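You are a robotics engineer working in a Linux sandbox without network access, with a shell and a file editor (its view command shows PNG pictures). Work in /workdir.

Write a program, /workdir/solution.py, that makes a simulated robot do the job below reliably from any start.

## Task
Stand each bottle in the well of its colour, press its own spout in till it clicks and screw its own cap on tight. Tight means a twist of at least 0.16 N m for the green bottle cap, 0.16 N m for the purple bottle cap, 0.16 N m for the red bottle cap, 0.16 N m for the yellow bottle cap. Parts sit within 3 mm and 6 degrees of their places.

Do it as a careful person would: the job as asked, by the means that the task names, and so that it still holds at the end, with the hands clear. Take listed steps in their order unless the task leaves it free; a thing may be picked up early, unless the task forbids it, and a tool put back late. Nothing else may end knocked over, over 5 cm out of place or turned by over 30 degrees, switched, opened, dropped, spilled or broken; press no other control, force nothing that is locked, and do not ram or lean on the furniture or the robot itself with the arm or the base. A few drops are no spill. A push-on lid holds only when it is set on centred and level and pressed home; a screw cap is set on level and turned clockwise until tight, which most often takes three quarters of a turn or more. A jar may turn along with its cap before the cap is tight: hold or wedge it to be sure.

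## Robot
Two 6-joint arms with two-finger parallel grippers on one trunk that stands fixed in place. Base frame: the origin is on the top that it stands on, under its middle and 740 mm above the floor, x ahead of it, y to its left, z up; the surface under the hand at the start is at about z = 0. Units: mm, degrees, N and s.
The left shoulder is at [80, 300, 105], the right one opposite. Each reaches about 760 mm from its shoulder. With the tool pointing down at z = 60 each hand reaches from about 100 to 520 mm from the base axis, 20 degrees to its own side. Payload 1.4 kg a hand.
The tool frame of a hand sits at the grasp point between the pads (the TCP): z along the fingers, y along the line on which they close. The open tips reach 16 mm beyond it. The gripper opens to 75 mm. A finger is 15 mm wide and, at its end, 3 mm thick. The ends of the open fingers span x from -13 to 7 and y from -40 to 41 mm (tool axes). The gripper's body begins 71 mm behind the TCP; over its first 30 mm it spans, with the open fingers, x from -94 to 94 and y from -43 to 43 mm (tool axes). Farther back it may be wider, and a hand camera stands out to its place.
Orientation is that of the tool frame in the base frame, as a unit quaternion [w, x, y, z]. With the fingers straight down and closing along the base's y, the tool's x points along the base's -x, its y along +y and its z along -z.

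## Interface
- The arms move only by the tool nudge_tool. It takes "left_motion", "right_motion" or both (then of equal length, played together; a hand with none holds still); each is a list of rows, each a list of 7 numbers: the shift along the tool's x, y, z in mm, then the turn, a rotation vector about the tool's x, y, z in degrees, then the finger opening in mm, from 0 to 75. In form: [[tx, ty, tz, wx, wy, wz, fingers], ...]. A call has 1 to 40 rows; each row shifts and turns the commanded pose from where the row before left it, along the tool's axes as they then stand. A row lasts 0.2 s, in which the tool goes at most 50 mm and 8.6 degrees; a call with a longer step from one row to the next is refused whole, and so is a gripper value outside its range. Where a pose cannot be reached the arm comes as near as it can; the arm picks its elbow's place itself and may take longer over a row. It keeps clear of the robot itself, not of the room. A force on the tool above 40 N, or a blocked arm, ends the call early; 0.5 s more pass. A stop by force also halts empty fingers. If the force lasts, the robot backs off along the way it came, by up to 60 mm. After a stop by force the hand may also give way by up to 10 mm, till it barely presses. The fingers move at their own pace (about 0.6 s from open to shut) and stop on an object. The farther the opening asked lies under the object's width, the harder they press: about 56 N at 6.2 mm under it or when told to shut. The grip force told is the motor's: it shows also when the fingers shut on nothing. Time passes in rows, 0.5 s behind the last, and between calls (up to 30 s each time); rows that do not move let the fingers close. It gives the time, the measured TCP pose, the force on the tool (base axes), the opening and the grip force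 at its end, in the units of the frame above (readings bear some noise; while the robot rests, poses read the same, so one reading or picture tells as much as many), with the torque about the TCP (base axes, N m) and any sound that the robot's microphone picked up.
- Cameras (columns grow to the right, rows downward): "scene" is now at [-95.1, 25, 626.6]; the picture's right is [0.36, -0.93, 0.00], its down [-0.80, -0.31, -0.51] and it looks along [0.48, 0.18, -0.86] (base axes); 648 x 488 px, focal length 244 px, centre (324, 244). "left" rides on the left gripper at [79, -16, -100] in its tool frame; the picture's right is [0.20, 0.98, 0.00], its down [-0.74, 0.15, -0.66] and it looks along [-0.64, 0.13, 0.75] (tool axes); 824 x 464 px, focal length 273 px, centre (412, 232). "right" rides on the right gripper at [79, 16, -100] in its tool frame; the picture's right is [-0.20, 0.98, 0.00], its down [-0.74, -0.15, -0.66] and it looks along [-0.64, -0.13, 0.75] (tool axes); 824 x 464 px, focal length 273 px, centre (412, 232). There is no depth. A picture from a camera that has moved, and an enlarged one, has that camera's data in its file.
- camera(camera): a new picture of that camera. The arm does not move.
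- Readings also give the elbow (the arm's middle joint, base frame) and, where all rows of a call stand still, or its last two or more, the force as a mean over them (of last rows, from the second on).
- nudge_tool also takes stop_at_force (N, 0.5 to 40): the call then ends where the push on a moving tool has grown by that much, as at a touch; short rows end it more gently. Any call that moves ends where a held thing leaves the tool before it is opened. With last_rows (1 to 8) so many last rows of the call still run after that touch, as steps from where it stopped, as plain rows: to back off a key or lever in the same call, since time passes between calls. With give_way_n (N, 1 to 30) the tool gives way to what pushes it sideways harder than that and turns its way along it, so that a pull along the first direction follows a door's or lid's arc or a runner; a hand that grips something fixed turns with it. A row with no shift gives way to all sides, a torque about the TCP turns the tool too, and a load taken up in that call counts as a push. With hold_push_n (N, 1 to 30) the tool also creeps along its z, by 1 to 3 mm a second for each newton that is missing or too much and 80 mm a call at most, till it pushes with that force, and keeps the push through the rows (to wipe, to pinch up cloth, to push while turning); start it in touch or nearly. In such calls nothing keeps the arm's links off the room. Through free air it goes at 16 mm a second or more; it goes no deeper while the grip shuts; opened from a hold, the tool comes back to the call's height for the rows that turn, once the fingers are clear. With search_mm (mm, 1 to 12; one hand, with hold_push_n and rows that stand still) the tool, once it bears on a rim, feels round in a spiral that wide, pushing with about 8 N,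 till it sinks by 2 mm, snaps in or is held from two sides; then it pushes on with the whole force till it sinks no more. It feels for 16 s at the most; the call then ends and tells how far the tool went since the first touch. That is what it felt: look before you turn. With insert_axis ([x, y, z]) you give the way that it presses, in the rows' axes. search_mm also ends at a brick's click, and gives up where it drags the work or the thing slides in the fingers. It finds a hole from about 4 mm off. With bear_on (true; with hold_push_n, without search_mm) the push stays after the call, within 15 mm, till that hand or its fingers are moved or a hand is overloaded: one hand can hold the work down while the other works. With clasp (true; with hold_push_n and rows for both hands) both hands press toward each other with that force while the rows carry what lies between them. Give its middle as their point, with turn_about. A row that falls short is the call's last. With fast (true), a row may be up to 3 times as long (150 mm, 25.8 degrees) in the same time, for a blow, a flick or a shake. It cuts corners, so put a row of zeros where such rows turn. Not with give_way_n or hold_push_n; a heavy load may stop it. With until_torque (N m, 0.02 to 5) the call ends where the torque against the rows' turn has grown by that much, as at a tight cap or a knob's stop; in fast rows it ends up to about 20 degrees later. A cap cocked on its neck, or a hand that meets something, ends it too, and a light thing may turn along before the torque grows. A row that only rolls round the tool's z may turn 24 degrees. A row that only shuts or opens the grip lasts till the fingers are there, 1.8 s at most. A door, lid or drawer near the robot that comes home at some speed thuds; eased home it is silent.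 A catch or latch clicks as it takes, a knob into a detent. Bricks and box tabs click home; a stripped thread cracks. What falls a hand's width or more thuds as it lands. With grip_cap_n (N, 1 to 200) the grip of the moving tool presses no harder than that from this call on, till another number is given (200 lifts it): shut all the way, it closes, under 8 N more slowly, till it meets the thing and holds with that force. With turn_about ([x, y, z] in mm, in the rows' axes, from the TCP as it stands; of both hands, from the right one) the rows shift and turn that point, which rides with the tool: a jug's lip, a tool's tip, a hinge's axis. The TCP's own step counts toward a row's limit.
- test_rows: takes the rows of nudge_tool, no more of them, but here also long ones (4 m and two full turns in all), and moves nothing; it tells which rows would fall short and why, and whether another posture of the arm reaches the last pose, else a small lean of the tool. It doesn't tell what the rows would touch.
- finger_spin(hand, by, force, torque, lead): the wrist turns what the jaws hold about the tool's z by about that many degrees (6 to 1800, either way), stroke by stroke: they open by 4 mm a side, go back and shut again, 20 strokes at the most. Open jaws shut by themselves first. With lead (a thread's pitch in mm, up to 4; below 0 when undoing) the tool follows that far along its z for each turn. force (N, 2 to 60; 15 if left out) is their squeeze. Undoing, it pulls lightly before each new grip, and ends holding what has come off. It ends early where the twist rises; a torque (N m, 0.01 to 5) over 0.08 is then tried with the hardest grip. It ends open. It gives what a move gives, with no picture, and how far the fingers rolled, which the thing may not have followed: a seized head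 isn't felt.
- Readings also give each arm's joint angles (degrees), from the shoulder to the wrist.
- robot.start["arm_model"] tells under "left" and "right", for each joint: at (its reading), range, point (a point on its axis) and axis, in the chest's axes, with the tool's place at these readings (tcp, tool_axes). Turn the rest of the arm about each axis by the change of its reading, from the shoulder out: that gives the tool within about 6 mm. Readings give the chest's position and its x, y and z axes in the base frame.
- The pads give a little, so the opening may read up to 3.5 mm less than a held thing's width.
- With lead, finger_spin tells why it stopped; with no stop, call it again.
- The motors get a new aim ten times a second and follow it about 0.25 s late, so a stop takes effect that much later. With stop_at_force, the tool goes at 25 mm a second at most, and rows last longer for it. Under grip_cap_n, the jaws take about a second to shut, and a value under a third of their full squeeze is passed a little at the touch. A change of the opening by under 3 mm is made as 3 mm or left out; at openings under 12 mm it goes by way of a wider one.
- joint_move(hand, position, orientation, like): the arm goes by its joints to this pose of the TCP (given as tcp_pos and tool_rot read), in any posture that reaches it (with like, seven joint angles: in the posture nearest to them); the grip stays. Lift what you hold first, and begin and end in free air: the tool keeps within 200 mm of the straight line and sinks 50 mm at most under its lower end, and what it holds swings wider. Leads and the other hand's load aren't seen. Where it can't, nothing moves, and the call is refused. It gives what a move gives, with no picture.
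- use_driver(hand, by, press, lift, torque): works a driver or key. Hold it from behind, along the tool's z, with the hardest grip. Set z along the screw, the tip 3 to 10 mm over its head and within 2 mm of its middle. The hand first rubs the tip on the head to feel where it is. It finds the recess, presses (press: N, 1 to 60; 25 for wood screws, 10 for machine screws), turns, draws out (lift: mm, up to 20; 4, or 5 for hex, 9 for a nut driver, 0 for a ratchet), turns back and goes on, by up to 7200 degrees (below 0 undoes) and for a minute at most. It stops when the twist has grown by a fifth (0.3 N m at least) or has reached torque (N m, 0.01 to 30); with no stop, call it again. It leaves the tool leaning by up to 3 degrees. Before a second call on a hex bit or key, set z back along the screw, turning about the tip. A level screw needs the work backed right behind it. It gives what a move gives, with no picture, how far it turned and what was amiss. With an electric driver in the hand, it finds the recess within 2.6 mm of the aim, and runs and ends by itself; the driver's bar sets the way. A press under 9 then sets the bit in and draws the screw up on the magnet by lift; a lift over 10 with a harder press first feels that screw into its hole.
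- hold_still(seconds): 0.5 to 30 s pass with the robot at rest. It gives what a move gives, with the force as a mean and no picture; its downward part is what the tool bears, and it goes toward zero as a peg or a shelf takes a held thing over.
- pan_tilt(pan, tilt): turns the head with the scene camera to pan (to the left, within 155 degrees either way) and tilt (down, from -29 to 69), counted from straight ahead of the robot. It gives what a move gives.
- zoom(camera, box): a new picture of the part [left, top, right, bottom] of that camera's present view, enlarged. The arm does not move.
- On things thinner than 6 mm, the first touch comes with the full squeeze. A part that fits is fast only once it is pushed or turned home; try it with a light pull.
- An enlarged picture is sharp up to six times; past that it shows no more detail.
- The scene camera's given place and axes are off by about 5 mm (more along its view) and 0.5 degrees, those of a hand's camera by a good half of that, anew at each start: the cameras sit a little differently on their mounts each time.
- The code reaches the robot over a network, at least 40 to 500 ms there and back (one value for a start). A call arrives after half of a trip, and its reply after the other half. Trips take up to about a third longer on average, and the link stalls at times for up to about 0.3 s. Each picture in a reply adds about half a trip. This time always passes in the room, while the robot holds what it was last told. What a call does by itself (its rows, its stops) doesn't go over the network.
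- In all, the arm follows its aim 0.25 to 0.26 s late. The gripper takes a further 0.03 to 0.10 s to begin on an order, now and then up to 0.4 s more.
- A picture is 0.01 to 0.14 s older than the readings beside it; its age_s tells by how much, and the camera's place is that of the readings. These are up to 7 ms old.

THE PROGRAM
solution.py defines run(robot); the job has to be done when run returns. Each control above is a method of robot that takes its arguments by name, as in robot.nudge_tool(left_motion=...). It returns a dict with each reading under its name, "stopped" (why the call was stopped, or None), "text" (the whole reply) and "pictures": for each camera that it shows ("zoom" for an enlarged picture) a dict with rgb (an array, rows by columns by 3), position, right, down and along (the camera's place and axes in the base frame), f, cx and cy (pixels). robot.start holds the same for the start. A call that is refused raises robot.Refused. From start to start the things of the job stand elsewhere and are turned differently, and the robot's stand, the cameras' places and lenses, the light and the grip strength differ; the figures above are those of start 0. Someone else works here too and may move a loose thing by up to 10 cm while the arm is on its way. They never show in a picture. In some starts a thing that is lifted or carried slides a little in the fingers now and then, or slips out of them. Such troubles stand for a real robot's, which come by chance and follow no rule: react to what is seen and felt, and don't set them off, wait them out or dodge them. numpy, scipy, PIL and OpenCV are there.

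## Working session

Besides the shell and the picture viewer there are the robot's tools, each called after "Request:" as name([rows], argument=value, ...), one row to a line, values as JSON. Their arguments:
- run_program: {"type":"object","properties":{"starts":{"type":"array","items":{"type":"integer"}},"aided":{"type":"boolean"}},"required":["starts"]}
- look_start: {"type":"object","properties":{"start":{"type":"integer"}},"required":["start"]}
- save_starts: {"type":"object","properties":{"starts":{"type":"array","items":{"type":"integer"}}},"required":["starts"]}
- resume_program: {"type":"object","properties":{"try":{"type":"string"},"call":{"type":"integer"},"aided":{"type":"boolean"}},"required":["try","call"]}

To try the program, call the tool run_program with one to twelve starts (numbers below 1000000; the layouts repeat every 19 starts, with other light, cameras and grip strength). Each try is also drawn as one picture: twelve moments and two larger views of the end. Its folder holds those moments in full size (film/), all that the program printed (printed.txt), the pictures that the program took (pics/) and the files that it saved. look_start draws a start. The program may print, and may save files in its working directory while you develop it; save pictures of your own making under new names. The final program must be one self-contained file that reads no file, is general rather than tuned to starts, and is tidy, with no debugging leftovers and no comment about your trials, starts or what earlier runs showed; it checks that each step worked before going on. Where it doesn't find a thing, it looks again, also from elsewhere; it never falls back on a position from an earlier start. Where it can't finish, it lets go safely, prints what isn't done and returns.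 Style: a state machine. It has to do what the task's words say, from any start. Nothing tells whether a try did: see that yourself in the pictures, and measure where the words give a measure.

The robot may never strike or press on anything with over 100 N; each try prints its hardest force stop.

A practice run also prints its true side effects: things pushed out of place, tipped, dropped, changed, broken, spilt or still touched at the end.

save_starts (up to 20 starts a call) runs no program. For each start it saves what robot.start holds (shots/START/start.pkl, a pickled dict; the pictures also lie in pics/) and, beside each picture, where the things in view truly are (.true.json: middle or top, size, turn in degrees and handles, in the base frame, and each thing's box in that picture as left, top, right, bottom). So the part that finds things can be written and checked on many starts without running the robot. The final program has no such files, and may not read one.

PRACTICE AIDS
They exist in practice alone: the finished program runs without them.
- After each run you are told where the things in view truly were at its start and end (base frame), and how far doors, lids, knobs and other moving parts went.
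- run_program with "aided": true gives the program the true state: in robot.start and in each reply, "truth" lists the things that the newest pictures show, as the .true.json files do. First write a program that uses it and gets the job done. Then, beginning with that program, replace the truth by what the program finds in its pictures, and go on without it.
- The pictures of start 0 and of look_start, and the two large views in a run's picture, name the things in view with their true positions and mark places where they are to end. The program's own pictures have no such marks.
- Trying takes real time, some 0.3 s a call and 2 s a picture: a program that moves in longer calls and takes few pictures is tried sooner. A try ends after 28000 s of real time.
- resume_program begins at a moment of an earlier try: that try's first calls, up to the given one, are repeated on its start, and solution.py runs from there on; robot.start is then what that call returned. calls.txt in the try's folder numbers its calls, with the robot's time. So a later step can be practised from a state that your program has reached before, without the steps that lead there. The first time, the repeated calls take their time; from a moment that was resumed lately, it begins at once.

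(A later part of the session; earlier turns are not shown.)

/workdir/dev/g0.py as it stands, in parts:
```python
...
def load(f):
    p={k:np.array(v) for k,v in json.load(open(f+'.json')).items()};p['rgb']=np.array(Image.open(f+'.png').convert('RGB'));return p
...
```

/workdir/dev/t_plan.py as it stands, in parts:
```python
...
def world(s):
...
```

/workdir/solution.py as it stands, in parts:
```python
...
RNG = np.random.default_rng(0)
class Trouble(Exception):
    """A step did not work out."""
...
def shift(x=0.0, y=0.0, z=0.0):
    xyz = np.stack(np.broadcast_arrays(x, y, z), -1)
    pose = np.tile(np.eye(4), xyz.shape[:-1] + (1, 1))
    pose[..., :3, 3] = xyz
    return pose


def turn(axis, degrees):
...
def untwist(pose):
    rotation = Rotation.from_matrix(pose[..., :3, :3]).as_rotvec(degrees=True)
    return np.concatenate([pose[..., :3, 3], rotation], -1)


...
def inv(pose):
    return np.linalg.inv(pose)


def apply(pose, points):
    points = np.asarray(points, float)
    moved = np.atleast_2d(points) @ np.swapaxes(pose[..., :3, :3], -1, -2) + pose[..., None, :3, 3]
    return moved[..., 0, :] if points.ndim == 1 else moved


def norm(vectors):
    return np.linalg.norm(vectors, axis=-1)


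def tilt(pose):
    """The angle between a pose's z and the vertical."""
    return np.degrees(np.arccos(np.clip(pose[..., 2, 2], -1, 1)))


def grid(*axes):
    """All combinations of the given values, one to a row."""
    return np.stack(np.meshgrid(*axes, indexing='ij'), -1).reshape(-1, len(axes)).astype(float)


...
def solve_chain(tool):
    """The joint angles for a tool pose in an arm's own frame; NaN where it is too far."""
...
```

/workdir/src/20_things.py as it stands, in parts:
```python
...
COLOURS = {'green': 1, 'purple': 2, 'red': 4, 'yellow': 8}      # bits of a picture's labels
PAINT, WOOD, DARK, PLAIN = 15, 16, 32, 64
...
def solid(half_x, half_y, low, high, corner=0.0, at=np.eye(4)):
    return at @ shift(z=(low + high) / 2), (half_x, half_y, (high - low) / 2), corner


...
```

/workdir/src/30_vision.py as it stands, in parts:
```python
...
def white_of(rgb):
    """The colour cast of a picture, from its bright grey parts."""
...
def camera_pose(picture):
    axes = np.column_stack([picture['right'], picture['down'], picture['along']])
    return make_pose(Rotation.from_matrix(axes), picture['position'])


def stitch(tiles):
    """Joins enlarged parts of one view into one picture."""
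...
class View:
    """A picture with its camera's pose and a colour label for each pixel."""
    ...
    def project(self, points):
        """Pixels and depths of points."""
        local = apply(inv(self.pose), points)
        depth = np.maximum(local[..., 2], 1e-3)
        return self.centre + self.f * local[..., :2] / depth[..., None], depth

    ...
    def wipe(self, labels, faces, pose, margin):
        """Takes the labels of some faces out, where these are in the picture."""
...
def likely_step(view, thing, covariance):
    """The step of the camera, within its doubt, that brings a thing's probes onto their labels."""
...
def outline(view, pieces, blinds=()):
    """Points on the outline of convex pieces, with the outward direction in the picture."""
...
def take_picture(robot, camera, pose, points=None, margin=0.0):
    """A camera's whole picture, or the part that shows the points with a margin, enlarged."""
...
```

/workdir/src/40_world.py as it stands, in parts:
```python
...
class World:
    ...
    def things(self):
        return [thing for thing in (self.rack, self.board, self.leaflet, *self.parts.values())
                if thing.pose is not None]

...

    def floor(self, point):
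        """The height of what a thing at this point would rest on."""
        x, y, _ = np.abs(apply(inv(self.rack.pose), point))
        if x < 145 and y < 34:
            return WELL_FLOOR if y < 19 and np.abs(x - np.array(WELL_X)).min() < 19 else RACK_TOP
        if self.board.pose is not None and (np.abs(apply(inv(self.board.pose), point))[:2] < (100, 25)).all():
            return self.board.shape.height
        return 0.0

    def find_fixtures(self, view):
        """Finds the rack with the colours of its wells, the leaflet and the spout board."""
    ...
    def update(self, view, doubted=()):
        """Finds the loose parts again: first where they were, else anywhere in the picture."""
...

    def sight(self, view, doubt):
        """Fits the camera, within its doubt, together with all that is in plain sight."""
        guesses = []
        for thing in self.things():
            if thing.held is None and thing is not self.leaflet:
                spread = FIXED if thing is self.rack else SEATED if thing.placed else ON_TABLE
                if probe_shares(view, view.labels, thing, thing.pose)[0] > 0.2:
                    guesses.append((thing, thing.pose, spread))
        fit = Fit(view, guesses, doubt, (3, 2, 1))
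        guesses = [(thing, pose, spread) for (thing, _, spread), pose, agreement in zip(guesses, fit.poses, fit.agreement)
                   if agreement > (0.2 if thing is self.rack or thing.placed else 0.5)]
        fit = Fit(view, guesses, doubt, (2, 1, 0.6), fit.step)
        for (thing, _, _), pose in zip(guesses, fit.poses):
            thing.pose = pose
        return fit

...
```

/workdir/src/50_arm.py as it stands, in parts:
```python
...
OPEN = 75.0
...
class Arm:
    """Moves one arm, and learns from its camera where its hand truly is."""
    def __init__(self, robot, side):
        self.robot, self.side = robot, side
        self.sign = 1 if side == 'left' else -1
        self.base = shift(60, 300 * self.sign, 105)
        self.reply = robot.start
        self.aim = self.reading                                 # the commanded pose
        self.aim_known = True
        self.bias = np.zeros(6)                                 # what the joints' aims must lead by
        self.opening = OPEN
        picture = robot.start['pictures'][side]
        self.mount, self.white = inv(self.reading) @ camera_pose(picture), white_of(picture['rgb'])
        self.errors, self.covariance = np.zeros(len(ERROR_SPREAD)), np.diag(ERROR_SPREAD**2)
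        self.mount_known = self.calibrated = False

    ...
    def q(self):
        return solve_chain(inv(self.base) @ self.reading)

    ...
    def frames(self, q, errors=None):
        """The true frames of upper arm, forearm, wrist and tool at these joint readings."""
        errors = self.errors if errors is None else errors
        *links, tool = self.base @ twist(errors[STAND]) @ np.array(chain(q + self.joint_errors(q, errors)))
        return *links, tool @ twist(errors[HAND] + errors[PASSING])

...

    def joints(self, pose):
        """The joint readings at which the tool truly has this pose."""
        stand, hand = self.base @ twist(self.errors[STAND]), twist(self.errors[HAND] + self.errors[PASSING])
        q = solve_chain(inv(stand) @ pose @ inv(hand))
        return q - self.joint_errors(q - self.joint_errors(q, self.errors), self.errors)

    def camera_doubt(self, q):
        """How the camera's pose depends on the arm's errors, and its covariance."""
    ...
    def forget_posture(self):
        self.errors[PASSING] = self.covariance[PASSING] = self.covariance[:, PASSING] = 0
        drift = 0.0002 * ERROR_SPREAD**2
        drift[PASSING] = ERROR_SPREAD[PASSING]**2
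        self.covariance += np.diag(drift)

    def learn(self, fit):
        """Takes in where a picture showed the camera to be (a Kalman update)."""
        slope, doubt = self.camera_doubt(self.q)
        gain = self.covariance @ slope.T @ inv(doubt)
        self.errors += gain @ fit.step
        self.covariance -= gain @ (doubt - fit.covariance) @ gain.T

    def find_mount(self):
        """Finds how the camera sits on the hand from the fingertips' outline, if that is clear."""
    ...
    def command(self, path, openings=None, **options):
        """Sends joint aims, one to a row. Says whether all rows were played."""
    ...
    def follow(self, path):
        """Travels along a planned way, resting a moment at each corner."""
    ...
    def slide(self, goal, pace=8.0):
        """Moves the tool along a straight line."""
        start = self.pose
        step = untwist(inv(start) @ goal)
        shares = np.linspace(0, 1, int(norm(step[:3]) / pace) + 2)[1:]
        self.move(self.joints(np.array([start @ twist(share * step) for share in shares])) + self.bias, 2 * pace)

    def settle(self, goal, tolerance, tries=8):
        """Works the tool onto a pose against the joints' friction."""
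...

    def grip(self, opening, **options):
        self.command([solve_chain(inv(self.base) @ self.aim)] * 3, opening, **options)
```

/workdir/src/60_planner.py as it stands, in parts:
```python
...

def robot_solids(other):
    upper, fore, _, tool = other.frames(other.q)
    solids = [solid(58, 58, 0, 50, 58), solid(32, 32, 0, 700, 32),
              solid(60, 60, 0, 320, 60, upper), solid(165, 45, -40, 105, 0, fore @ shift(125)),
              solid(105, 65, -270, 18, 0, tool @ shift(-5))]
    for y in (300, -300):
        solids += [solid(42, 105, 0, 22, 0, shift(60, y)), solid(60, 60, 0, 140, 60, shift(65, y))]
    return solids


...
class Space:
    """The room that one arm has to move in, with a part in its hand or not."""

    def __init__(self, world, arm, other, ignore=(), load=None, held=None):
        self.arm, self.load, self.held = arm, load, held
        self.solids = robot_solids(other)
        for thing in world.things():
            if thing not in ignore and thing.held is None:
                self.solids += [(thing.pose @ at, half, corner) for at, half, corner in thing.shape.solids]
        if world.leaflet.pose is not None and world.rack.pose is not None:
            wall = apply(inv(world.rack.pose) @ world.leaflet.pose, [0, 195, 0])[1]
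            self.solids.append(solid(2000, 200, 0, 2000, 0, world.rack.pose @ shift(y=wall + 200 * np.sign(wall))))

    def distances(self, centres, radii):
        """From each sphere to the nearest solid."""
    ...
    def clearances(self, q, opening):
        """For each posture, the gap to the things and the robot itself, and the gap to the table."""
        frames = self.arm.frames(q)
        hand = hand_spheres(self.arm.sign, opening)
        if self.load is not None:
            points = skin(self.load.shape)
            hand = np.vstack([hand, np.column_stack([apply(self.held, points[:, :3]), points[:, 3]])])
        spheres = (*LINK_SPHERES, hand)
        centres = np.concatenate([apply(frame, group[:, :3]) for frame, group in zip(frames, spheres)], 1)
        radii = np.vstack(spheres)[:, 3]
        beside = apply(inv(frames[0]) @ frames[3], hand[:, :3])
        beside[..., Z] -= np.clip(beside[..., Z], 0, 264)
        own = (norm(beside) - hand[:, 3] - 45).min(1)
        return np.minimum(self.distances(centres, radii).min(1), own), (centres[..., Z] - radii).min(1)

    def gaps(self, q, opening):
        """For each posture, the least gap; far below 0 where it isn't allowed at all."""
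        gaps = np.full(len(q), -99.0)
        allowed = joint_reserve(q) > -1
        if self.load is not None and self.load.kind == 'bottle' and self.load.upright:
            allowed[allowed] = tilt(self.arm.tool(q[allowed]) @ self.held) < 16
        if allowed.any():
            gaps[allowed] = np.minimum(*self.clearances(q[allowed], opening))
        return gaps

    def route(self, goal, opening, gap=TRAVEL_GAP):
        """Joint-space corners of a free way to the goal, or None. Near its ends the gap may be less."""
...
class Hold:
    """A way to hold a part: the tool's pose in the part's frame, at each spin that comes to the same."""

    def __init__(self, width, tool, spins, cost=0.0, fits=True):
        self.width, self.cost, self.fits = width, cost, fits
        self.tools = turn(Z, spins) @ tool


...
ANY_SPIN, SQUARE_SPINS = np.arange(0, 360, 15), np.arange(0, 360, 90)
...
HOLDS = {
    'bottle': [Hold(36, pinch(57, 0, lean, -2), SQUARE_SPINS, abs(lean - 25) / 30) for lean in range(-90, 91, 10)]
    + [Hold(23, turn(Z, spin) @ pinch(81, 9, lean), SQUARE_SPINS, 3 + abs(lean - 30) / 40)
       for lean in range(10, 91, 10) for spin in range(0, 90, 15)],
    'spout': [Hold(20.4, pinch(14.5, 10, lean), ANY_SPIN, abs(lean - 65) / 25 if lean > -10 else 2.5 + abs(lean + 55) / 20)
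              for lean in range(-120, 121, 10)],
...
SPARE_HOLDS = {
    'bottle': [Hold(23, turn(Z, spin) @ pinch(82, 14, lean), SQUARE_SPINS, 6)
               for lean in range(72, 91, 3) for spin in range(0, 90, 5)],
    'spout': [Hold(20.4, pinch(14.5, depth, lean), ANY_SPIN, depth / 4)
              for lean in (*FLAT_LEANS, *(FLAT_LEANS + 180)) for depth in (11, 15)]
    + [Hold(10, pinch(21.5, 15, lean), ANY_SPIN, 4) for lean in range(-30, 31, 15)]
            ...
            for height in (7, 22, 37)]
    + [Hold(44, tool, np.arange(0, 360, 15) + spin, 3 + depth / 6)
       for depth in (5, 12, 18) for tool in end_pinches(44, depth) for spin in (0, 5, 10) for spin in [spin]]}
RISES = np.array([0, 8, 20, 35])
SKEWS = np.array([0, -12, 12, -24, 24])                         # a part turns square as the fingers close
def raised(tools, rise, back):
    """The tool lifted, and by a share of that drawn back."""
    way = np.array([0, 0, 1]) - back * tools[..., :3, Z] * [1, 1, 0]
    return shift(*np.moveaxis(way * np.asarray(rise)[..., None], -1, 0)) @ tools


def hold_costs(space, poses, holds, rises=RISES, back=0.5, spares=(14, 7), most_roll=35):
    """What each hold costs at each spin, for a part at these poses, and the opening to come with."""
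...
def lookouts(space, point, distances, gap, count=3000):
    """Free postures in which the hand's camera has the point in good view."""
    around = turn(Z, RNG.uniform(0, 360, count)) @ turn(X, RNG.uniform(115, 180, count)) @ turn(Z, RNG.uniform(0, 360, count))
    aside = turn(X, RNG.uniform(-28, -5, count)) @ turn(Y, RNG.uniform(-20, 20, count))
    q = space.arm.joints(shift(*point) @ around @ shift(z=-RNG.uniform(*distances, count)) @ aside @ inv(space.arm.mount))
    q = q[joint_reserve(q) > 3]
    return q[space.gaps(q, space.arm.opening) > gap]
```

```bash
cd /workdir && python - <<'E'
def sub(f,a,b,n=1):
    s=open(f).read();assert a in s,(f,a);open(f,'w').write(s.replace(a,b,n))
f='src/60_planner.py'
sub(f,'''    def __init__(self, world, arm, other, ignore=(), load=None, held=None):
        self.arm, self.load, self.held = arm, load, held
        self.solids = robot_solids(other)
        for thing in world.things():
            if thing not in ignore and thing.held is None:
                self.solids += [(thing.pose @ at, half, corner) for at, half, corner in thing.shape.solids]
''','''    def __init__(self, world, arm, other, changes=None, load=None):
        """`changes` gives other poses for some things, or None to leave them out."""
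        self.arm, self.load = arm, load
        self.solids = robot_solids(other)
        for thing in world.things():
            pose = (changes or {}).get(thing, thing.pose)
            if pose is not None and thing.held is None:
                self.solids += [(pose @ at, half, corner) for at, half, corner in thing.shape.solids]
''')
sub(f,"apply(self.held, points","apply(self.load.held, points")
sub(f,"@ self.held) < 16","@ self.load.held) < 16")
sub(f,'''def robot_solids(other):
    upper, fore, _, tool = other.frames(other.q)
    solids = [solid(58, 58, 0, 50, 58), solid(32, 32, 0, 700, 32),
              solid(60, 60, 0, 320, 60, upper), solid(165, 45, -40, 105, 0, fore @ shift(125)),
              solid(105, 65, -270, 18, 0, tool @ shift(-5))]
''','''def robot_solids(other):
    solids = [solid(58, 58, 0, 50, 58), solid(32, 32, 0, 700, 32), *other.solids()]
''')
sub(f,'''    def __init__(self, width, tool, spins, cost=0.0, fits=True):
        self.width, self.cost, self.fits = width, cost, fits
''','''    def __init__(self, width, tool, spins, cost=0.0):
        self.width, self.spins, self.cost = width, spins, cost
''')
sub(f,'''    + [Hold(44, tool, np.arange(0, 360, 15) + spin, 3 + depth / 6)
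       for depth in (5, 12, 18) for tool in end_pinches(44, depth) for spin in (0, 5, 10) for spin in [spin]]}''',
'''    + [Hold(44, turn(Z, spin) @ tool, ANY_SPIN, 3 + depth / 6)
       for depth in (5, 12, 18) for tool in end_pinches(44, depth) for spin in (0, 5, 10)]}''')
open(f,'a').write('''

class Move:
    """A part's way in one hand: how it is taken, and where it is set down."""

    def __init__(self, cost, part, arm, hold, tool, opening):
        self.cost, self.part, self.arm, self.hold, self.tool, self.opening = cost, part, arm, hold, tool, opening
        self.goal = None                                        # None stands for the part's own place


def cheapest(moves):
    return min((move for move in moves if move and move.cost < np.inf), key=lambda move: move.cost, default=None)


class Planner:
    """Chooses what to move next, with which arm and hold."""

    def __init__(self, world, arms):
        self.world, self.arms = world, arms
        self.failed = []                                        # moves that did not work out

    def other(self, arm):
        return self.arms[1 - self.arms.index(arm)]

    def space(self, arm, changes=None, load=None):
        return Space(self.world, arm, self.other(arm), changes, load)

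    def filled_rack(self):
        return {bottle: self.world.seat(bottle) for bottle in self.world.of_kind('bottle') if not bottle.placed}

    def picks(self, arm, part, holds, changes=None, skews=SKEWS[:1]):
        """The best way to take the part with each of the holds."""
        changes = changes or {}
        poses = shift(*part.middle) @ turn(Z, skews) @ shift(*-part.middle) @ part.pose
        costs, openings = hold_costs(self.space(arm, {**changes, part: None}), poses[:1], holds)
        if len(skews) > 1:
            more = hold_costs(self.space(arm, changes), poses[1:], holds, spares=(16, 24))
            costs, openings = np.vstack([costs, more[0] + np.abs(skews[1:, None, None]) / 8]), np.vstack([openings, more[1]])
        tools = poses[:, None, None] @ np.array([hold.tools for hold in holds])
        for move in self.failed:
            if move.part is part and move.arm is arm:
                costs += 4 * (norm(tools - move.tool)[..., :3].max(-1) < 15) * (norm(tools[..., :3, Z] - move.tool[:3, Z]) < 0.3)
        moves = []
        for i, hold in enumerate(holds):
            skew, spin = np.unravel_index(costs[:, i].argmin(), costs[:, i].shape)
            moves.append(Move(costs[skew, i, spin] + hold.cost, part, arm, hold, tools[skew, i, spin], openings[skew, i, spin]))
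        return moves

    def any_picks(self, part, changes=None, arms=None):
        """Ways to take the part at all, the best first."""
        moves = []
        for holds, skews in ((HOLDS[part.kind], SKEWS[:1]), (HOLDS[part.kind] + SPARE_HOLDS[part.kind], SKEWS)):
            if not moves or moves[0].cost > 6:
                moves = sorted((move for arm in arms or self.arms for move in self.picks(arm, part, holds, changes, skews)
                                if move.cost < np.inf), key=lambda move: move.cost)
        return moves

    def seat_costs(self, arm, part, holds, changes=None):
        """What it costs to fit the part with each hold at each spin, and the opening to leave with."""
        rises = np.linspace(0, WAY_IN[part.kind] + 12, 5)
        return hold_costs(self.space(arm, {**(changes or {}), part: None}), self.world.seat(part), holds, rises, 0)

    def direct(self, part, arms=None):
        """The best move that brings the part straight to its place."""
        if self.world.in_the_way(part):
            return None
        holds, moves = HOLDS[part.kind], []
        for arm in arms or self.arms:
            seat_costs = self.seat_costs(arm, part, holds)[0].min(1)
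            holds_left = [hold for hold, cost in zip(holds, seat_costs) if cost < np.inf]
            if holds_left:
                for move, cost in zip(self.picks(arm, part, holds_left, skews=SKEWS[:3]), seat_costs[seat_costs < np.inf]):
                    move.cost += cost + 2 * (not arm.calibrated)
                    moves.append(move)
        return cheapest(moves)

    def spots(self, part):
        """Free poses on the table to lay a part down in, each with the cost of fitting it from there."""
        rests = turn(Z, np.arange(0, 90, 15)) if part.kind == 'bottle' else np.vstack(
            [turn(Z, np.arange(0, 360, 30)) @ part.shape.lying, [np.eye(4)] * 2])
        places = self.world.rack.pose @ shift(*RNG.uniform((-280, -200), (280, 200), (1200, 2)).T)
        changes = {part: None}
        room = self.space(self.arms[0], changes).distances(places[:, :3, 3] + [0, 0, 15], 45)
        poses = places[np.argsort(-np.minimum(room, 20), kind='stable')[:min(400, (room > 0).sum())]]
        poses = poses @ RNG.choice(rests, len(poses))
        changes = {**self.filled_rack(), part: None}
        costs = 25 + norm(poses[:, :2, 3] - self.world.rack.pose[:2, 3] / 2) / 30
        for arm in self.arms:
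            holds = HOLDS[part.kind]
            seat_costs = self.seat_costs(arm, part, holds, changes)[0].min(1) + [hold.cost for hold in holds]
            best = [i for i in np.argsort(seat_costs)[:10] if seat_costs[i] < np.inf]
            if best:
                picks = hold_costs(self.space(arm, changes), poses, [holds[i] for i in best], spares=(14,), most_roll=10)[0]
                costs = np.minimum(costs, (picks.min(2) + seat_costs[best]).min(1) + 2 * (not arm.calibrated))
        return poses, costs + 2 * (part.kind == 'spout') * (tilt(poses) < 1)

    def best_spot(self, arm, part, hold, spots):
        poses, costs = spots
        costs = costs + hold_costs(self.space(arm, {part: None}), poses, [hold], spares=(10,), most_roll=20)[0].min((1, 2))
        return costs.min(), poses[costs.argmin()]

    def staged(self, part, arms=None):
        """The best move that lays the part down where it is easier to take."""
        moves = self.any_picks(part, arms=arms)
        moves = moves[:6] + moves[6::max(1, len(moves) // 8)]
        spots = moves and self.spots(part)
        for move in moves:
            cost, move.goal = self.best_spot(move.arm, part, move.hold, spots)
            move.cost += cost + 2 * (not move.arm.calibrated)
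        return cheapest(moves)

    def hemmed_in(self, part):
        """Whether the part will be much harder to take once the bottles stand in the rack."""
        later = cheapest(self.any_picks(part, self.filled_rack()))
        if later and later.cost < 7:
            return False
        now = cheapest(self.any_picks(part))
        return now and (not later or later.cost > now.cost + 2)

    def choose(self, parts):
        """The next move toward fitting one of these parts, or None."""
        loose = [part for part in self.world.parts.values() if part.pose is not None and not part.placed]
        for part in loose if parts[0].kind == 'bottle' else ():
            if part.kind != 'bottle' and self.hemmed_in(part) and (move := self.staged(part)):
                return move
        move = cheapest(self.direct(part) for part in parts)
        if move and move.cost < 18:
            return move
        for part in parts:
            staged = None if self.world.in_the_way(part) else self.staged(part)
            if staged and (not move or part is move.part and staged.cost < move.cost):
                return staged
        for part in sorted(loose, key=lambda near: min(norm(near.middle - part.middle) for part in parts)):
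            move = move or (part not in parts and self.staged(part))
        return move or None
''')
f='src/50_arm.py'
sub(f,"    def joints(self, pose):",'''    def solids(self):
        upper, fore, _, tool = self.frames(self.q)
        return [solid(60, 60, 0, 320, 60, upper), solid(165, 45, -40, 105, 0, fore @ shift(125)),
                solid(105, 65, -270, 18, 0, tool @ shift(-5))]

    def joints(self, pose):''')
f='src/40_world.py'
sub(f,"    def floor(self, point):",'''    def of_kind(self, kind):
        return [self.parts[kind, colour] for colour in COLOURS]

    def seat(self, part):
        """The pose in which a part comes to rest at its place, before it is pressed or screwed."""
        bottle = self.parts['bottle', part.colour]
        base = bottle.pose if bottle.placed and part is not bottle else self.rack.pose @ self.wells[part.colour]
        return base @ shift(z=RESTS_AT[part.kind])

    def in_the_way(self, part):
        """Whether a loose part lies in this one's place."""
        seat = apply(self.seat(part), part.shape.middle)
        return any(other is not part and other.pose is not None and not other.placed
                   and norm((other.middle - seat)[:2]) < 35 for other in self.parts.values())

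    def floor(self, point):''')
sub('src/20_things.py',"SHEET =","RESTS_AT = {'bottle': 0.0, 'spout': 83.0, 'cap': 76.0}          # above the bottle's base, when just set on\nWAY_IN = {'bottle': 23.5, 'spout': 5.0, 'cap': 35.0}            # from first touch to that rest\nSHEET =")
E
cat > src/70_job.py <<'E'


# ---------------------------------------------------------------- the job

SCENE_DOUBT = np.diag([4, 4, 7, 0.5, 0.5, 0.5])**2
PARKED = np.array([58, -20, 12, 82, 0, 0])
IN_HAND = np.array([4, 0.6, 4, 2, 8, 2])


class Job:
    """A state machine: each state is a method that returns the next state."""

    def __init__(self, robot):
        self.robot = robot
        self.world = World()
        self.arms = [Arm(robot, side) for side in ('left', 'right')]
        self.planner = Planner(self.world, self.arms)
        self.scene = camera_pose(robot.start['pictures']['scene'])
        self.white = white_of(robot.start['pictures']['scene']['rgb'])
        self.move = None
        self.troubles = 0

    def run(self):
        state = self.fold
        while state:
            state = self.step(state)

    def step(self, state):
        try:
            return state()
        except (Trouble, self.robot.Refused) as trouble:
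            print(f'{state.__name__}: {trouble}')
            return None

    # ------------------------------------------------------------ looking and travelling

    def scene_view(self, picture):
        view = View(picture, self.white, camera_pose(picture))
        for arm in self.arms:
            boxes = [apply(at, grid(*np.outer(half, [-1, 1]))) for at, half, _ in arm.solids()]
            view.wipe(view.labels, [(boxes, DARK | PLAIN)], np.eye(4), 10)
        return view

    def glance(self):
        """Checks with the head's camera that the loose parts are still where they were."""
        points = [thing.middle for thing in self.world.things()]
        view = self.scene_view(take_picture(self.robot, 'scene', self.scene, points, 110)[1])
        view.pose = self.world.sight(view, SCENE_DOUBT, keep=False).camera
        self.world.update(view)

    def look(self, arm, points=None, margin=0.0, doubted=()):
        """Takes a picture from the hand, and learns from it where the hand and the parts are."""
        arm.forget_posture()
        view = arm.view(points, margin)
        self.world.update(view, doubted)
        fit = self.world.sight(view, arm.camera_doubt(arm.q)[1])
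        arm.learn(fit)
        view.pose = fit.camera
        return view

    def travel(self, arm, goal, load=None, gaps=(25, 14, 8)):
        space = self.planner.space(arm, load=load)
        for gap in gaps:
            path = space.route(goal, arm.width if load else max(arm.width, arm.opening), gap)
            if path is not None:
                return arm.follow(path)
        raise Trouble(f'the {arm.side} arm has no free way')

    def park(self, arm):
        goal = PARKED * [arm.sign, 1, 1, 1, 1, 1]
        if np.abs(arm.q - goal).max() > 5:
            self.travel(arm, goal)

    # ------------------------------------------------------------ states

    def fold(self):
        """Draws both arms back, out of the head camera's view."""
        for arm in self.arms:
            arm.follow([np.append(arm.q[0], PARKED[1:]), PARKED * [arm.sign, 1, 1, 1, 1, 1]])
        return self.survey

    def survey(self):
        width, height = self.robot.start['pictures']['scene']['rgb'].shape[1::-1]
        tiles = [self.robot.zoom(camera='scene', box=[left, top, left + width // 3, top + height // 3 + 1])['pictures']['zoom']
                 for top in (0, height // 3, height - height // 3 - 1) for left in range(0, width, width // 3)]
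        view = self.scene_view(stitch(tiles))
        self.world.find_fixtures(view)
        if self.world.rack.pose is None:
            raise Trouble('the rack is not in sight')
        self.world.update(view)
        self.world.sight(view, SCENE_DOUBT, LEVEL)
        return self.choose

    def choose(self):
        for kind in ('bottle', 'spout', 'cap'):
            parts = [part for part in self.world.of_kind(kind) if not part.done]
            if parts:
                break
        else:
            return None
        for arm in self.arms:
            if norm(arm.pose[:2, 3] - arm.base[:2, 3]) > 250:
                self.park(arm)
        self.glance()
        self.move = self.planner.choose([part for part in parts if part.pose is not None])
        if not self.move:
            raise Trouble('no move')
        return self.approach if self.move.arm.calibrated else self.calibrate

    def calibrate(self):
        """Looks at the rack from several postures, to learn the arm's errors."""
        arm, rack = self.move.arm, self.world.rack
        postures = lookouts(self.planner.space(arm), rack.middle, (150, 260), 35)
        learnt = 0
        for _ in range(10):
            postures = RNG.permutation(postures)
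            best = max(postures[:40], key=lambda q: np.linalg.slogdet(arm.camera_doubt(q)[1])[1] * bool(learnt)
                       - norm(q - arm.q) / 100)
            self.travel(arm, best, gaps=(30, 20))
            if not arm.mount_known:
                arm.find_mount()
            arm.forget_posture()
            view, doubt = arm.view(), arm.camera_doubt(arm.q)[1]
            fit = Fit(view, [(rack, rack.pose, FIXED)], doubt, (6, 4, 3, 2, 1, 1), likely_step(view, rack, doubt))
            if arm.mount_known and fit.agreement[0] > 0.35:
                arm.learn(fit)
                learnt += 1
                view.pose = fit.camera
                self.world.update(view)
                if learnt == 6:
                    arm.calibrated = True
                    return self.choose
        raise Trouble(f'the {arm.side} camera does not make out the rack')

    def replan(self):
        """Plans the move again with what the hand has seen."""
        arm, part, old = self.move.arm, self.move.part, self.move
        if part.pose is None:
            raise Trouble(f'the {part.name} is gone')
        if old.goal is None:
            self.move = self.planner.direct(part, [arm])
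        else:
            self.move = cheapest(self.planner.picks(arm, part, [old.hold], skews=SKEWS))
            if self.move:
                self.move.goal = old.goal
        if not self.move:
            self.move = old
            raise Trouble(f'the {part.name} cannot be taken as planned')
        return norm(untwist(inv(old.tool) @ self.move.tool)[3:])

    def approach(self):
        """Goes above the part and looks at it, first from farther off."""
        arm, part = self.move.arm, self.move.part
        arm.grip(OPEN)
        far = arm.joints(raised(self.move.tool, np.array([90, 75, 60]), 0.5))
        far = far[self.planner.space(arm).gaps(far, OPEN) > 10]
        if len(far):
            self.travel(arm, far[0])
            self.look(arm, doubted=[part])
            self.replan()
        arm.grip(self.move.opening)
        for _ in range(3):
            self.travel(arm, arm.joints(raised(self.move.tool, RISES[-1], 0.5)))
            self.look(arm, part.middle, part.shape.height / 2 + 35)
            if self.replan() < 8:
                return self.grasp
            arm.grip(self.move.opening)
        raise Trouble(f'the {part.name} keeps moving')

    def grasp(self):
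        arm, part, tool, hold = self.move.arm, self.move.part, self.move.tool, self.move.hold
        arm.grip(self.move.opening)
        for rise, tolerance in ((RISES[-1], 1.5), (RISES[-2], 0.8), (5, 1.0), (0, 1.0)):
            arm.slide(raised(tool, rise, 0.5))
            arm.settle(raised(tool, rise, 0.5), tolerance, 4)
        arm.grip(0)
        if not -4 < arm.width - hold.width < 2.5:
            raise Trouble(f'the fingers closed to {arm.width} mm on the {part.name}')
        nominal = inv(hold.tools[0])
        part.held = shift(*(inv(arm.pose) @ tool)[:3, 3] * [1, 0, 1]) @ nominal
        arm.slide(raised(tool, RISES[-1], 0.5))
        self.feel(arm, part)
        return self.carry

    def feel(self, arm, part):
        """Finds how the part sits in the fingers."""
        if arm.width < self.move.hold.width - 6:
            raise Trouble(f'the {part.name} has slipped out')
        view = arm.view(apply(arm.pose @ part.held, part.shape.pieces[0]), 15 if part.kind != 'spout' else 30)
        view.pose = arm.mount
        fit = Fit(view, [(part, part.held, IN_HAND)], reaches=(5, 3, 2, 1, 0.6))
        if fit.agreement[0] > 0.2:
            part.held = fit.poses[0]
        part.pose = arm.pose @ part.held

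    def carry(self):
        arm, part = self.move.arm, self.move.part
        hold = Hold(self.move.hold.width, inv(part.held), self.move.hold.spins)
        if self.move.goal is None:
            goal, rise = self.world.seat(part), WAY_IN[part.kind] + 12
            costs, openings = self.planner.seat_costs(arm, part, [hold])
        else:
            goal, rise = self.move.goal, 25
            costs, openings = hold_costs(self.planner.space(arm), goal, [hold])
        if np.isinf(costs.min()):
            raise Trouble(f'the {part.name} cannot be set down as it is held')
        self.spin, self.move.opening = turn(Z, hold.spins[costs.argmin()]), openings.flat[costs.argmin()]
        self.travel(arm, arm.joints(shift(z=rise) @ goal @ self.spin @ inv(part.held)), part)
        return self.fit if self.move.goal is None else self.lay_down

    def let_go(self):
        arm, part = self.move.arm, self.move.part
        arm.relax()
        part.pose, part.held = arm.pose @ part.held, None
        arm.grip(self.move.opening)
        arm.slide(shift(z=RISES[-1]) @ arm.pose)

    def lay_down(self):
        arm, part = self.move.arm, self.move.part
        self.feel(arm, part)
        tool = self.move.goal @ self.spin @ inv(part.held)
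        for rise in (6, -1):
            arm.slide(shift(z=rise) @ tool)
            arm.settle(shift(z=rise) @ tool, 1.2, 3)
        self.let_go()
        part.pose = self.move.goal
        self.look(arm, doubted=[part])
        return self.choose

    def fit(self):
        arm, part = self.move.arm, self.move.part

        def tool(rise):
            return shift(z=rise) @ self.world.seat(part) @ self.spin @ inv(part.held)

        way_in = WAY_IN[part.kind]
        for rise in (way_in + 10, way_in + 3):
            arm.slide(tool(rise))
            arm.settle(tool(rise), 1.0)
            self.look(arm)
            self.feel(arm, part)
        arm.settle(tool(way_in + 3), 0.4)
        for rise in (way_in - 8, -3):
            arm.slide(tool(rise), 3)
            print('  in', rise, (arm.pose - tool(0))[:3, 3].round(1), arm.reply[arm.side + '_force'])
        if (arm.pose - tool(0))[2, 3] > 5:
            raise Trouble(f'the {part.name} does not go in')
        self.let_go()
        part.placed = part.done = True
        self.look(arm)
        return self.choose


def run(robot):
    Job(robot).run()
E
python - <<'E'
def sub(f,a,b,n=1):
    s=open(f).read();assert a in s,(f,a);open(f,'w').write(s.replace(a,b,n))
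f='/workdir/src/40_world.py'
sub(f,"def sight(self, view, doubt):","def sight(self, view, doubt, rack_spread=FIXED, keep=True):")
sub(f,"spread = FIXED if thing is self.rack","spread = rack_spread if thing is self.rack")
sub(f,"        for (thing, _, _), pose in zip(guesses, fit.poses):\n","        for (thing, _, _), pose in zip(guesses if keep else (), fit.poses):\n")
f='/workdir/src/50_arm.py'
sub(f,"    def grip(self",'''    def relax(self):
        """Takes the aim back to where the hand is, so that it doesn't jump when it lets go."""
        self.bias = np.zeros(6)
        self.move([self.q])

    def grip(self''')
sub(f,'''        self.command([solve_chain(inv(self.base) @ self.aim)] * 3, opening, **options)''',
'''        if abs(opening - self.opening) > 2.9 or options:
            self.command([solve_chain(inv(self.base) @ self.aim)] * 3, opening, **options)''')
E
cat > dev/debug.py <<'E'

# ================= DEV ONLY
import pickle, base64, zlib, time, traceback
np.set_printoptions(precision=1, suppress=True, linewidth=170)
LOG = open('log.txt', 'w'); G = dict(n=0, truth={}, job=None, pic=0)
def log(*a):
    print(f'[{G["n"]}]', *a, file=LOG); LOG.flush()
class Rob:
    def __init__(s, r): s.r = r; s.start = r.start; s.Refused = r.Refused
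    def __getattr__(s, k):
        f = getattr(s.r, k)
        def g(**kw):
            G['n'] += 1
            r = f(**kw); G['last'] = r
            for t in r.get('truth') or (): G['truth'][t['name']] = t
            if k in ('nudge_tool', 'joint_move'):
                h = 'left' if 'left_motion' in kw or kw.get('hand') == 'left' else 'right'
                G.setdefault('trace', []).append((G['n'], h, {a: b for a, b in kw.items()}, {a: b for a, b in r.items() if a not in ('pictures', 'truth')}))
                if r['stopped'] or any('out of reach' in key for key in r): log('STOP', r['stopped'], [(key, r[key]) for key in r if 'out of reach' in key])
                for key in r:
                    if 'sound' in key or 'hear' in key: log('SOUND', key, r[key])
            return r
        return g
def overlay(v, items, tag):
    im = np.clip(v.rgb, 0, 255).astype(np.uint8)
    for t, M in items:
        for pieces, _ in t.faces:
            P, _ = outline(v, [apply(M, p) for p in pieces])
            for p in v.project(P)[0]: cv2.circle(im, tuple(np.round(p).astype(int)), 0, (0, 255, 255))
    cv2.imwrite(f'd{G["n"]:04d}_{tag}.jpg', im[..., ::-1], [1, 92])
_fit = Fit.__init__
def _f(s, view, guesses, camera_covariance=np.diag(FIXED**2), reaches=(5, 3, 2, 1, 1), first=np.zeros(6)):
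    _fit(s, view, guesses, camera_covariance, reaches, first)
    if (reaches[-1] == 0.6 or reaches[0] == 6) and DEBUG:
        log('fit', s.step, np.sqrt(np.diag(s.covariance))[:3], ' '.join(f'{t.name}:{a:.2f}' + (str((M - M0)[:3, 3]) if t.held is not None else '') for (t, M0, _), M, a in zip(guesses, s.poses, s.agreement)))
        p, view.pose = view.pose, s.camera
        overlay(view, [(g[0], M) for g, M in zip(guesses, s.poses)], 'fit'); view.pose = p
Fit.__init__ = _f
class P(pickle.Pickler):
    def persistent_id(s, o): return 'R' if isinstance(o, Rob) else ('C', o.__name__) if isinstance(o, type) and globals().get(o.__name__) is o and o.__module__ == Job.__module__ else None
class U(pickle.Unpickler):
    def persistent_load(s, i): return G['rob'] if i == 'R' else globals()[i[1]]
_step = Job.step
def _s(job, state):
    for a in job.arms: a.reply = {k: v for k, v in a.reply.items() if k not in ('pictures', 'truth', 'arm_model')}
    with open(f's{G["n"]:04d}_{state.__name__}.pkl', 'wb') as f: P(f).dump((job, state.__name__, G['n']))
    m = job.move; t0 = time.process_time()
    log('==', state.__name__, *([m.part.name, m.arm.side, 'stage' if m.goal is not None else '', f'cost {m.cost:.1f} w{m.hold.width} o{m.opening} pitch {tilt(m.tool) - 90:.0f}'] if m and state.__name__ in ('approach', 'grasp') else []), f't={G.get("last", {}).get("time", 0):.0f} cpu={t0:.0f}')
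    if STOP(job, state.__name__): return None
    return _step(job, state)
Job.step = _s
_print = print
def print(*a, **k):
    if 'file' not in k: log(*a)
    if 'file' in k or not str(a[0]).startswith('  '): _print(*a, **k)
def run(robot):
    G['rob'] = r = Rob(robot)
    try:
        if RESUME:
            import io
            job, name, G['n'] = U(io.BytesIO(zlib.decompress(base64.b64decode(RESUME)))).load()
            r.start = dict(robot.start, pictures={k: dict(rgb=np.zeros(s, np.uint8), f=f) for k, (s, f) in CAMS.items()})
            G['job'] = job
            state = getattr(job, FIRST or name)
            while state: state = job.step(state)
        else:
            G['job'] = job = Job(r); job.run()
    except Exception: _print(traceback.format_exc()[-1500:]); log(traceback.format_exc())
    pickle.dump(G.get('trace'), open('trace.pkl', 'wb'))
    _print('calls', G['n'], 'done', ''.join(p.colour[0] + p.kind[0] + ' ' for p in G['job'].world.parts.values() if p.done))
E
cat > build.py <<'E'
"""build.py final | build.py [--stop EXPR] [--resume RUN CALL] [--first STATE] [--extra FILE] [--quiet]"""
import sys,glob,base64,zlib,json,argparse
ap=argparse.ArgumentParser();ap.add_argument('mode',nargs='?');ap.add_argument('--stop',default='False');ap.add_argument('--resume',nargs=2);ap.add_argument('--first');ap.add_argument('--extra');ap.add_argument('--quiet',action='store_true');a=ap.parse_args()
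s=''.join(open(f).read() for f in sorted(glob.glob('/workdir/src/[0-9]*.py')))
if a.mode!='final':
    R=C=None
    if a.resume:
        d=glob.glob(f'/workdir/runs/{a.resume[0]}*')[0];f=sorted(glob.glob(f'{d}/s{int(a.resume[1]):04d}_*.pkl'));print(f);f=([g for g in f if a.first and a.first in g] or f)[0];R=base64.b64encode(zlib.compress(open(f,'rb').read())).decode()
        st=d.split('start')[-1]
        d0=[x for x in sorted(glob.glob(f'/workdir/runs/*_start{st}')) if glob.glob(x+'/pics/000_scene.json')][0]
        C={k:((488,648,3) if k=='scene' else (464,824,3),json.load(open(f'{d0}/pics/000_{k}.json'))['f']) for k in('scene','left','right')}
    s+=open('/workdir/dev/debug.py').read()+f'\nDEBUG={not a.quiet}\nRESUME={R!r}\nCAMS={C!r}\nFIRST={a.first!r}\nSTOP=lambda job,state:({a.stop})\n'
    if a.extra: s+=open(a.extra).read()
open('/workdir/solution.py','w').write(s);compile(s,'s','exec')
E
cat runs/006_start12/pics/000_scene.json; cat > dev/t_plan3.py <<'E'
exec(open('dev/t_plan.py').read().split("if __name__")[0])
for s in map(int,sys.argv[1:]):
    t0=time.time();w,arms=world(s);out=[];P=Planner(w,arms)
    for kind in('bottle','spout','cap'):
        for _ in range(14):
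            todo=[p for p in w.of_kind(kind) if not p.done]
            if not todo: break
            m=P.choose(todo)
            if not m: out.append('FAIL'+str([p.name for p in todo]));break
            p=m.part;m.arm.calibrated=True
            out.append(f'{p.colour[0]}{p.kind[0]}:{m.arm.side[0]}{180-tilt(m.hold.tools[0]):.0f}/{m.cost:.0f}'+('*' if m.goal is not None else ''))
            if m.goal is None: p.pose=w.seat(p);p.placed=p.done=True
            else: p.pose=m.goal
    print(s,f'{time.time()-t0:.0f}s',' '.join(out),flush=True)
E
python dev/t_plan3.py 0 12 & python dev/t_plan3.py 6 9; wait
```

```text
{"position": [-87.0, 7.1, 630.8], "right": [0.0962, -0.9954, 0.0], "down": [-0.822, -0.0795, -0.564], "along": [0.5613, 0.0543, -0.8258], "f": 316.9, "cx": 324.0, "cy": 244.0, "age_s": 0.081}6 6s rb:l20/4 yb:l20/2 gb:l20/2 pb:l20/2 ys:l70/5 ps:r80/7 rs:l60/8 gs:l40/11 gc:l90/5 pc:r90/5 rc:r60/6 yc:r70/7
9 10s gb:l30/4 yb:l40/2 rb:l50/3 pb:l60/4 ps:l70/4 ys:l70/12 gs:r60/11* gs:l70/4 rs:l100/8* rs:l80/4 rc:r70/4 gc:l90/4 yc:r90/5 pc:l90/6
0 18s pc:l60/10* rb:l20/2 pb:l30/2 gb:l40/3 yb:l60/6 ys:l80/6 rs:l80/7 gs:r120/12* gs:l80/5 ps:l100/12* ps:l70/4 pc:r60/3 yc:r70/3 rc:l80/3 gc:l60/4
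12 8s yb:l30/4 rb:l20/2 gb:l30/2 pb:l40/3 ys:l80/4 ps:r70/6 gs:r70/4 rs:l80/7 yc:r90/4 pc:l60/5 rc:r50/5 gc:r110/6* gc:l60/2
```

```bash
cd /workdir && python build.py --stop "state=='fit' and job.move.part.kind!='bottle'"
```

```text
(no output)
```

Request:
run_program(starts=[6], aided=true)

```text
start 6: the program ran to its end; ended at 20 s after 14 calls; force stops 0; side effects: none; picture: runs/009_start6/film.png
truly, at the start (base frame, mm): green bottle middle [322.0, 231.0, 44.0], turned 0.0 degrees; purple bottle middle [478.0, 83.0, 44.0], turned -38.0 degrees; red bottle middle [545.0, 312.0, 44.0], turned 97.0 degrees; yellow bottle middle [409.0, 260.0, 44.0], turned 141.0 degrees; green spout middle [300.0, -222.0, 11.0], turned 7.0 degrees; green bottle cap middle [389.0, 27.0, 16.0], turned -162.0 degrees; purple spout middle [219.0, -102.0, 11.0], turned 131.0 degrees; purple bottle cap middle [429.0, -47.0, 16.0], turned -40.0 degrees; red spout middle [292.0, 182.0, 11.0], turned -36.0 degrees; red bottle cap middle [363.0, -82.0, 16.0], turned 87.0 degrees; yellow spout middle [52.0, 86.0, 11.0], turned -175.0 degrees; yellow bottle cap middle [232.0, -184.0, 16.0], turned 7.0 degrees; bottle leaflet middle [567.0, -130.0, 133.0], turned -134.0 degrees; spout board middle [140.0, -13.0, 8.0], turned -135.0 degrees
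truly, at the end (base frame, mm): green bottle middle [322.0, 231.0, 44.0], turned 0.0 degrees; purple bottle middle [478.0, 83.0, 44.0], turned -38.0 degrees; red bottle middle [545.0, 312.0, 44.0], turned 97.0 degrees; yellow bottle middle [409.0, 260.0, 44.0], turned 141.0 degrees; green spout middle [300.0, -222.0, 11.0], turned 7.0 degrees; green bottle cap middle [389.0, 27.0, 16.0], turned -162.0 degrees; purple spout middle [219.0, -102.0, 11.0], turned 131.0 degrees; purple bottle cap middle [429.0, -47.0, 16.0], turned -40.0 degrees; red spout middle [292.0, 182.0, 11.0], turned -36.0 degrees; red bottle cap middle [363.0, -82.0, 16.0], turned 87.0 degrees; yellow spout middle [52.0, 86.0, 11.0], turned -175.0 degrees; yellow bottle cap middle [232.0, -184.0, 16.0], turned 7.0 degrees; spout board middle [140.0, -13.0, 8.0], turned -135.0 degrees; bottle leaflet middle [567.0, -130.0, 133.0], turned -134.0 degrees
Traceback (most recent call last):
  File "solution.py", line 1569, in run
    G['job'] = job = Job(r); job.run()
                             ~~~~~~~^^
  File "solution.py", line 1273, in run
    state = self.step(state)
  File "solution.py", line 1552, in _s
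    return _step(job, state)
  File "solution.py", line 1277, in step
    return state()
  File "solution.py", line 1370, in calibrate
    view, doubt = arm.view(), arm.camera_doubt(arm.q)[1]
                  ~~~~~~~~^^
  File "solution.py", line 809, in view
    self.reply, picture = take_picture(self.robot, self.side, self.pose @ self.mount, points, margin)
                                                              ^^^^^^^^^
  File "solution.py", line 741, in pose
    return self.tool(self.q)
                     ^^^^^^
  File "solution.py", line 737, in q
    return solve_chain(inv(self.base) @ self.reading)
                                        ^^^^^^^^^^^^
  File "solution.py", line 732, in reading
    rotation = Rotation.from_quat(np.roll(self.reply[self.side + '_tool_rot'], -1))
                                          ~~~~~~~~~~^^^^^^^^^^^^^^^^^^^^^^^^^
KeyError: 'left_tool_rot'

calls 14 done
```

```bash
cd /workdir && cat runs/009_start6/log.txt; cut -c1-200 runs/009_start6/calls.txt | tail -5; python - <<'E'
import pickle
t=pickle.load(open('runs/009_start6/trace.pkl','rb'))
print(t[-1][3])
E
wc -l solution.py src/*
```

```text
[0] == fold t=0 cpu=0
[2] == survey t=8 cpu=0
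[11] fit [-0.7  0.1 -1.1 -0.  -0.4  0. ] [3.2 3.4 0.8] rack:0.67 board:0.81 green bottle:0.62 purple bottle:0.70 red bottle:0.66 yellow bottle:0.58 green cap:0.90 purple cap:0.92 red cap:0.81 yellow cap:0.95 green spout:0.98 purple spout:0.94 red spout:0.95 yellow spout:0.96
[11] == choose t=0 cpu=4
[12] fit [-3.  -1.9 -0.5 -0.5 -0.6  0.9] [1.4 1.8 1.1] rack:0.43 board:0.71 green bottle:0.61 purple bottle:0.66 red bottle:0.61 yellow bottle:0.52 green cap:0.84 purple cap:0.94 red cap:0.95 yellow cap:0.96 green spout:0.92 purple spout:0.99 red spout:0.95 yellow spout:0.91
[12] == calibrate t=0 cpu=5
[14] Traceback (most recent call last):
  File "solution.py", line 1569, in run
    G['job'] = job = Job(r); job.run()
                             ~~~~~~~^^
  File "solution.py", line 1273, in run
    state = self.step(state)
  File "solution.py", line 1552, in _s
    return _step(job, state)
  File "solution.py", line 1277, in step
    return state()
  File "solution.py", line 1370, in calibrate
    view, doubt = arm.view(), arm.camera_doubt(arm.q)[1]
                  ~~~~~~~~^^
  File "solution.py", line 809, in view
    self.reply, picture = take_picture(self.robot, self.side, self.pose @ self.mount, points, margin)
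                                                              ^^^^^^^^^
  File "solution.py", line 741, in pose
    return self.tool(self.q)
                     ^^^^^^
  File "solution.py", line 737, in q
    return solve_chain(inv(self.base) @ self.reading)
                                        ^^^^^^^^^^^^
  File "solution.py", line 732, in reading
    rotation = Rotation.from_quat(np.roll(self.reply[self.side + '_tool_rot'], -1))
                                          ~~~~~~~~~~^^^^^^^^^^^^^^^^^^^^^^^^^
KeyError: 'left_tool_rot'

10 9.9 s zoom
11 10.1 s zoom
12 13.2 s zoom
13 19.8 s nudge_tool
14 19.9 s zoom
{'stopped': None, 'text': "time: 19.8\nleft_tcp_pos: [382.3, 160.8, 153.9]\nleft_tool_rot: [0.176, 0.181, 0.933, -0.255]\nleft_force: [-1.2, 0.1, -1.4]\nleft_mean force: [-2.61, 0.11, -1.47]\nleft_moment: [-0.01, 0.01, 0.0]\nleft_grip_width: 75.0\nleft_finger_force: 0.1\nleft_joint angles: [10.7, 5.8, 0.0, 96.2, 55.6, 60.9, -5.4]\nleft_elbow: [105.8, 291.2, 368.0]\nright_tcp_pos: [158.1, -459.3, 204.4]\nright_tool_rot: [0.121, 0.48, 0.866, -0.068]\nright_force: [0.7, -0.2, 0.4]\nright_mean force: [0.46, -0.11, 0.06]\nright_moment: [-0.01, -0.05, 0.02]\nright_grip_width: 75.0\nright_finger_force: 0.0\nright_joint angles: [-58.3, -20.1, 0.0, 101.9, 82.3, 90.0, -0.2]\nright_elbow: [23.0, -240.0, 353.1]\nleft joints allow a turn about the tool's z of: [110.0, -130.0]\nchest position: [0.1, -0.1, 105.1]\nchest axes: [[1.0, 0.0, 0.0], [0.0, 1.0, 0.0], [0.0, 0.0, 1.0]]\nhead pan, tilt: [6.4, 52.3]", 'time': 19.8, 'left_tcp_pos': [382.3, 160.8, 153.9], 'left_tool_rot': [0.176, 0.181, 0.933, -0.255], 'left_force': [-1.2, 0.1, -1.4], 'left_mean force': [-2.61, 0.11, -1.47], 'left_moment': [-0.01, 0.01, 0.0], 'left_grip_width': 75.0, 'left_finger_force': 0.1, 'left_joint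 angles': [10.7, 5.8, 0.0, 96.2, 55.6, 60.9, -5.4], 'left_elbow': [105.8, 291.2, 368.0], 'right_tcp_pos': [158.1, -459.3, 204.4], 'right_tool_rot': [0.121, 0.48, 0.866, -0.068], 'right_force': [0.7, -0.2, 0.4], 'right_mean force': [0.46, -0.11, 0.06], 'right_moment': [-0.01, -0.05, 0.02], 'right_grip_width': 75.0, 'right_finger_force': 0.0, 'right_joint angles': [-58.3, -20.1, 0.0, 101.9, 82.3, 90.0, -0.2], 'right_elbow': [23.0, -240.0, 353.1], "left joints allow a turn about the tool's z of": [110.0, -130.0], 'chest position': [0.1, -0.1, 105.1], 'chest axes': [[1.0, 0.0, 0.0], [0.0, 1.0, 0.0], [0.0, 0.0, 1.0]], 'head pan, tilt': [6.4, 52.3]}
  1578 solution.py
   110 src/10_geometry.py
   128 src/20_things.py
   298 src/30_vision.py
   151 src/40_world.py
   199 src/50_arm.py
   361 src/60_planner.py
   255 src/70_job.py
  3080 total
```

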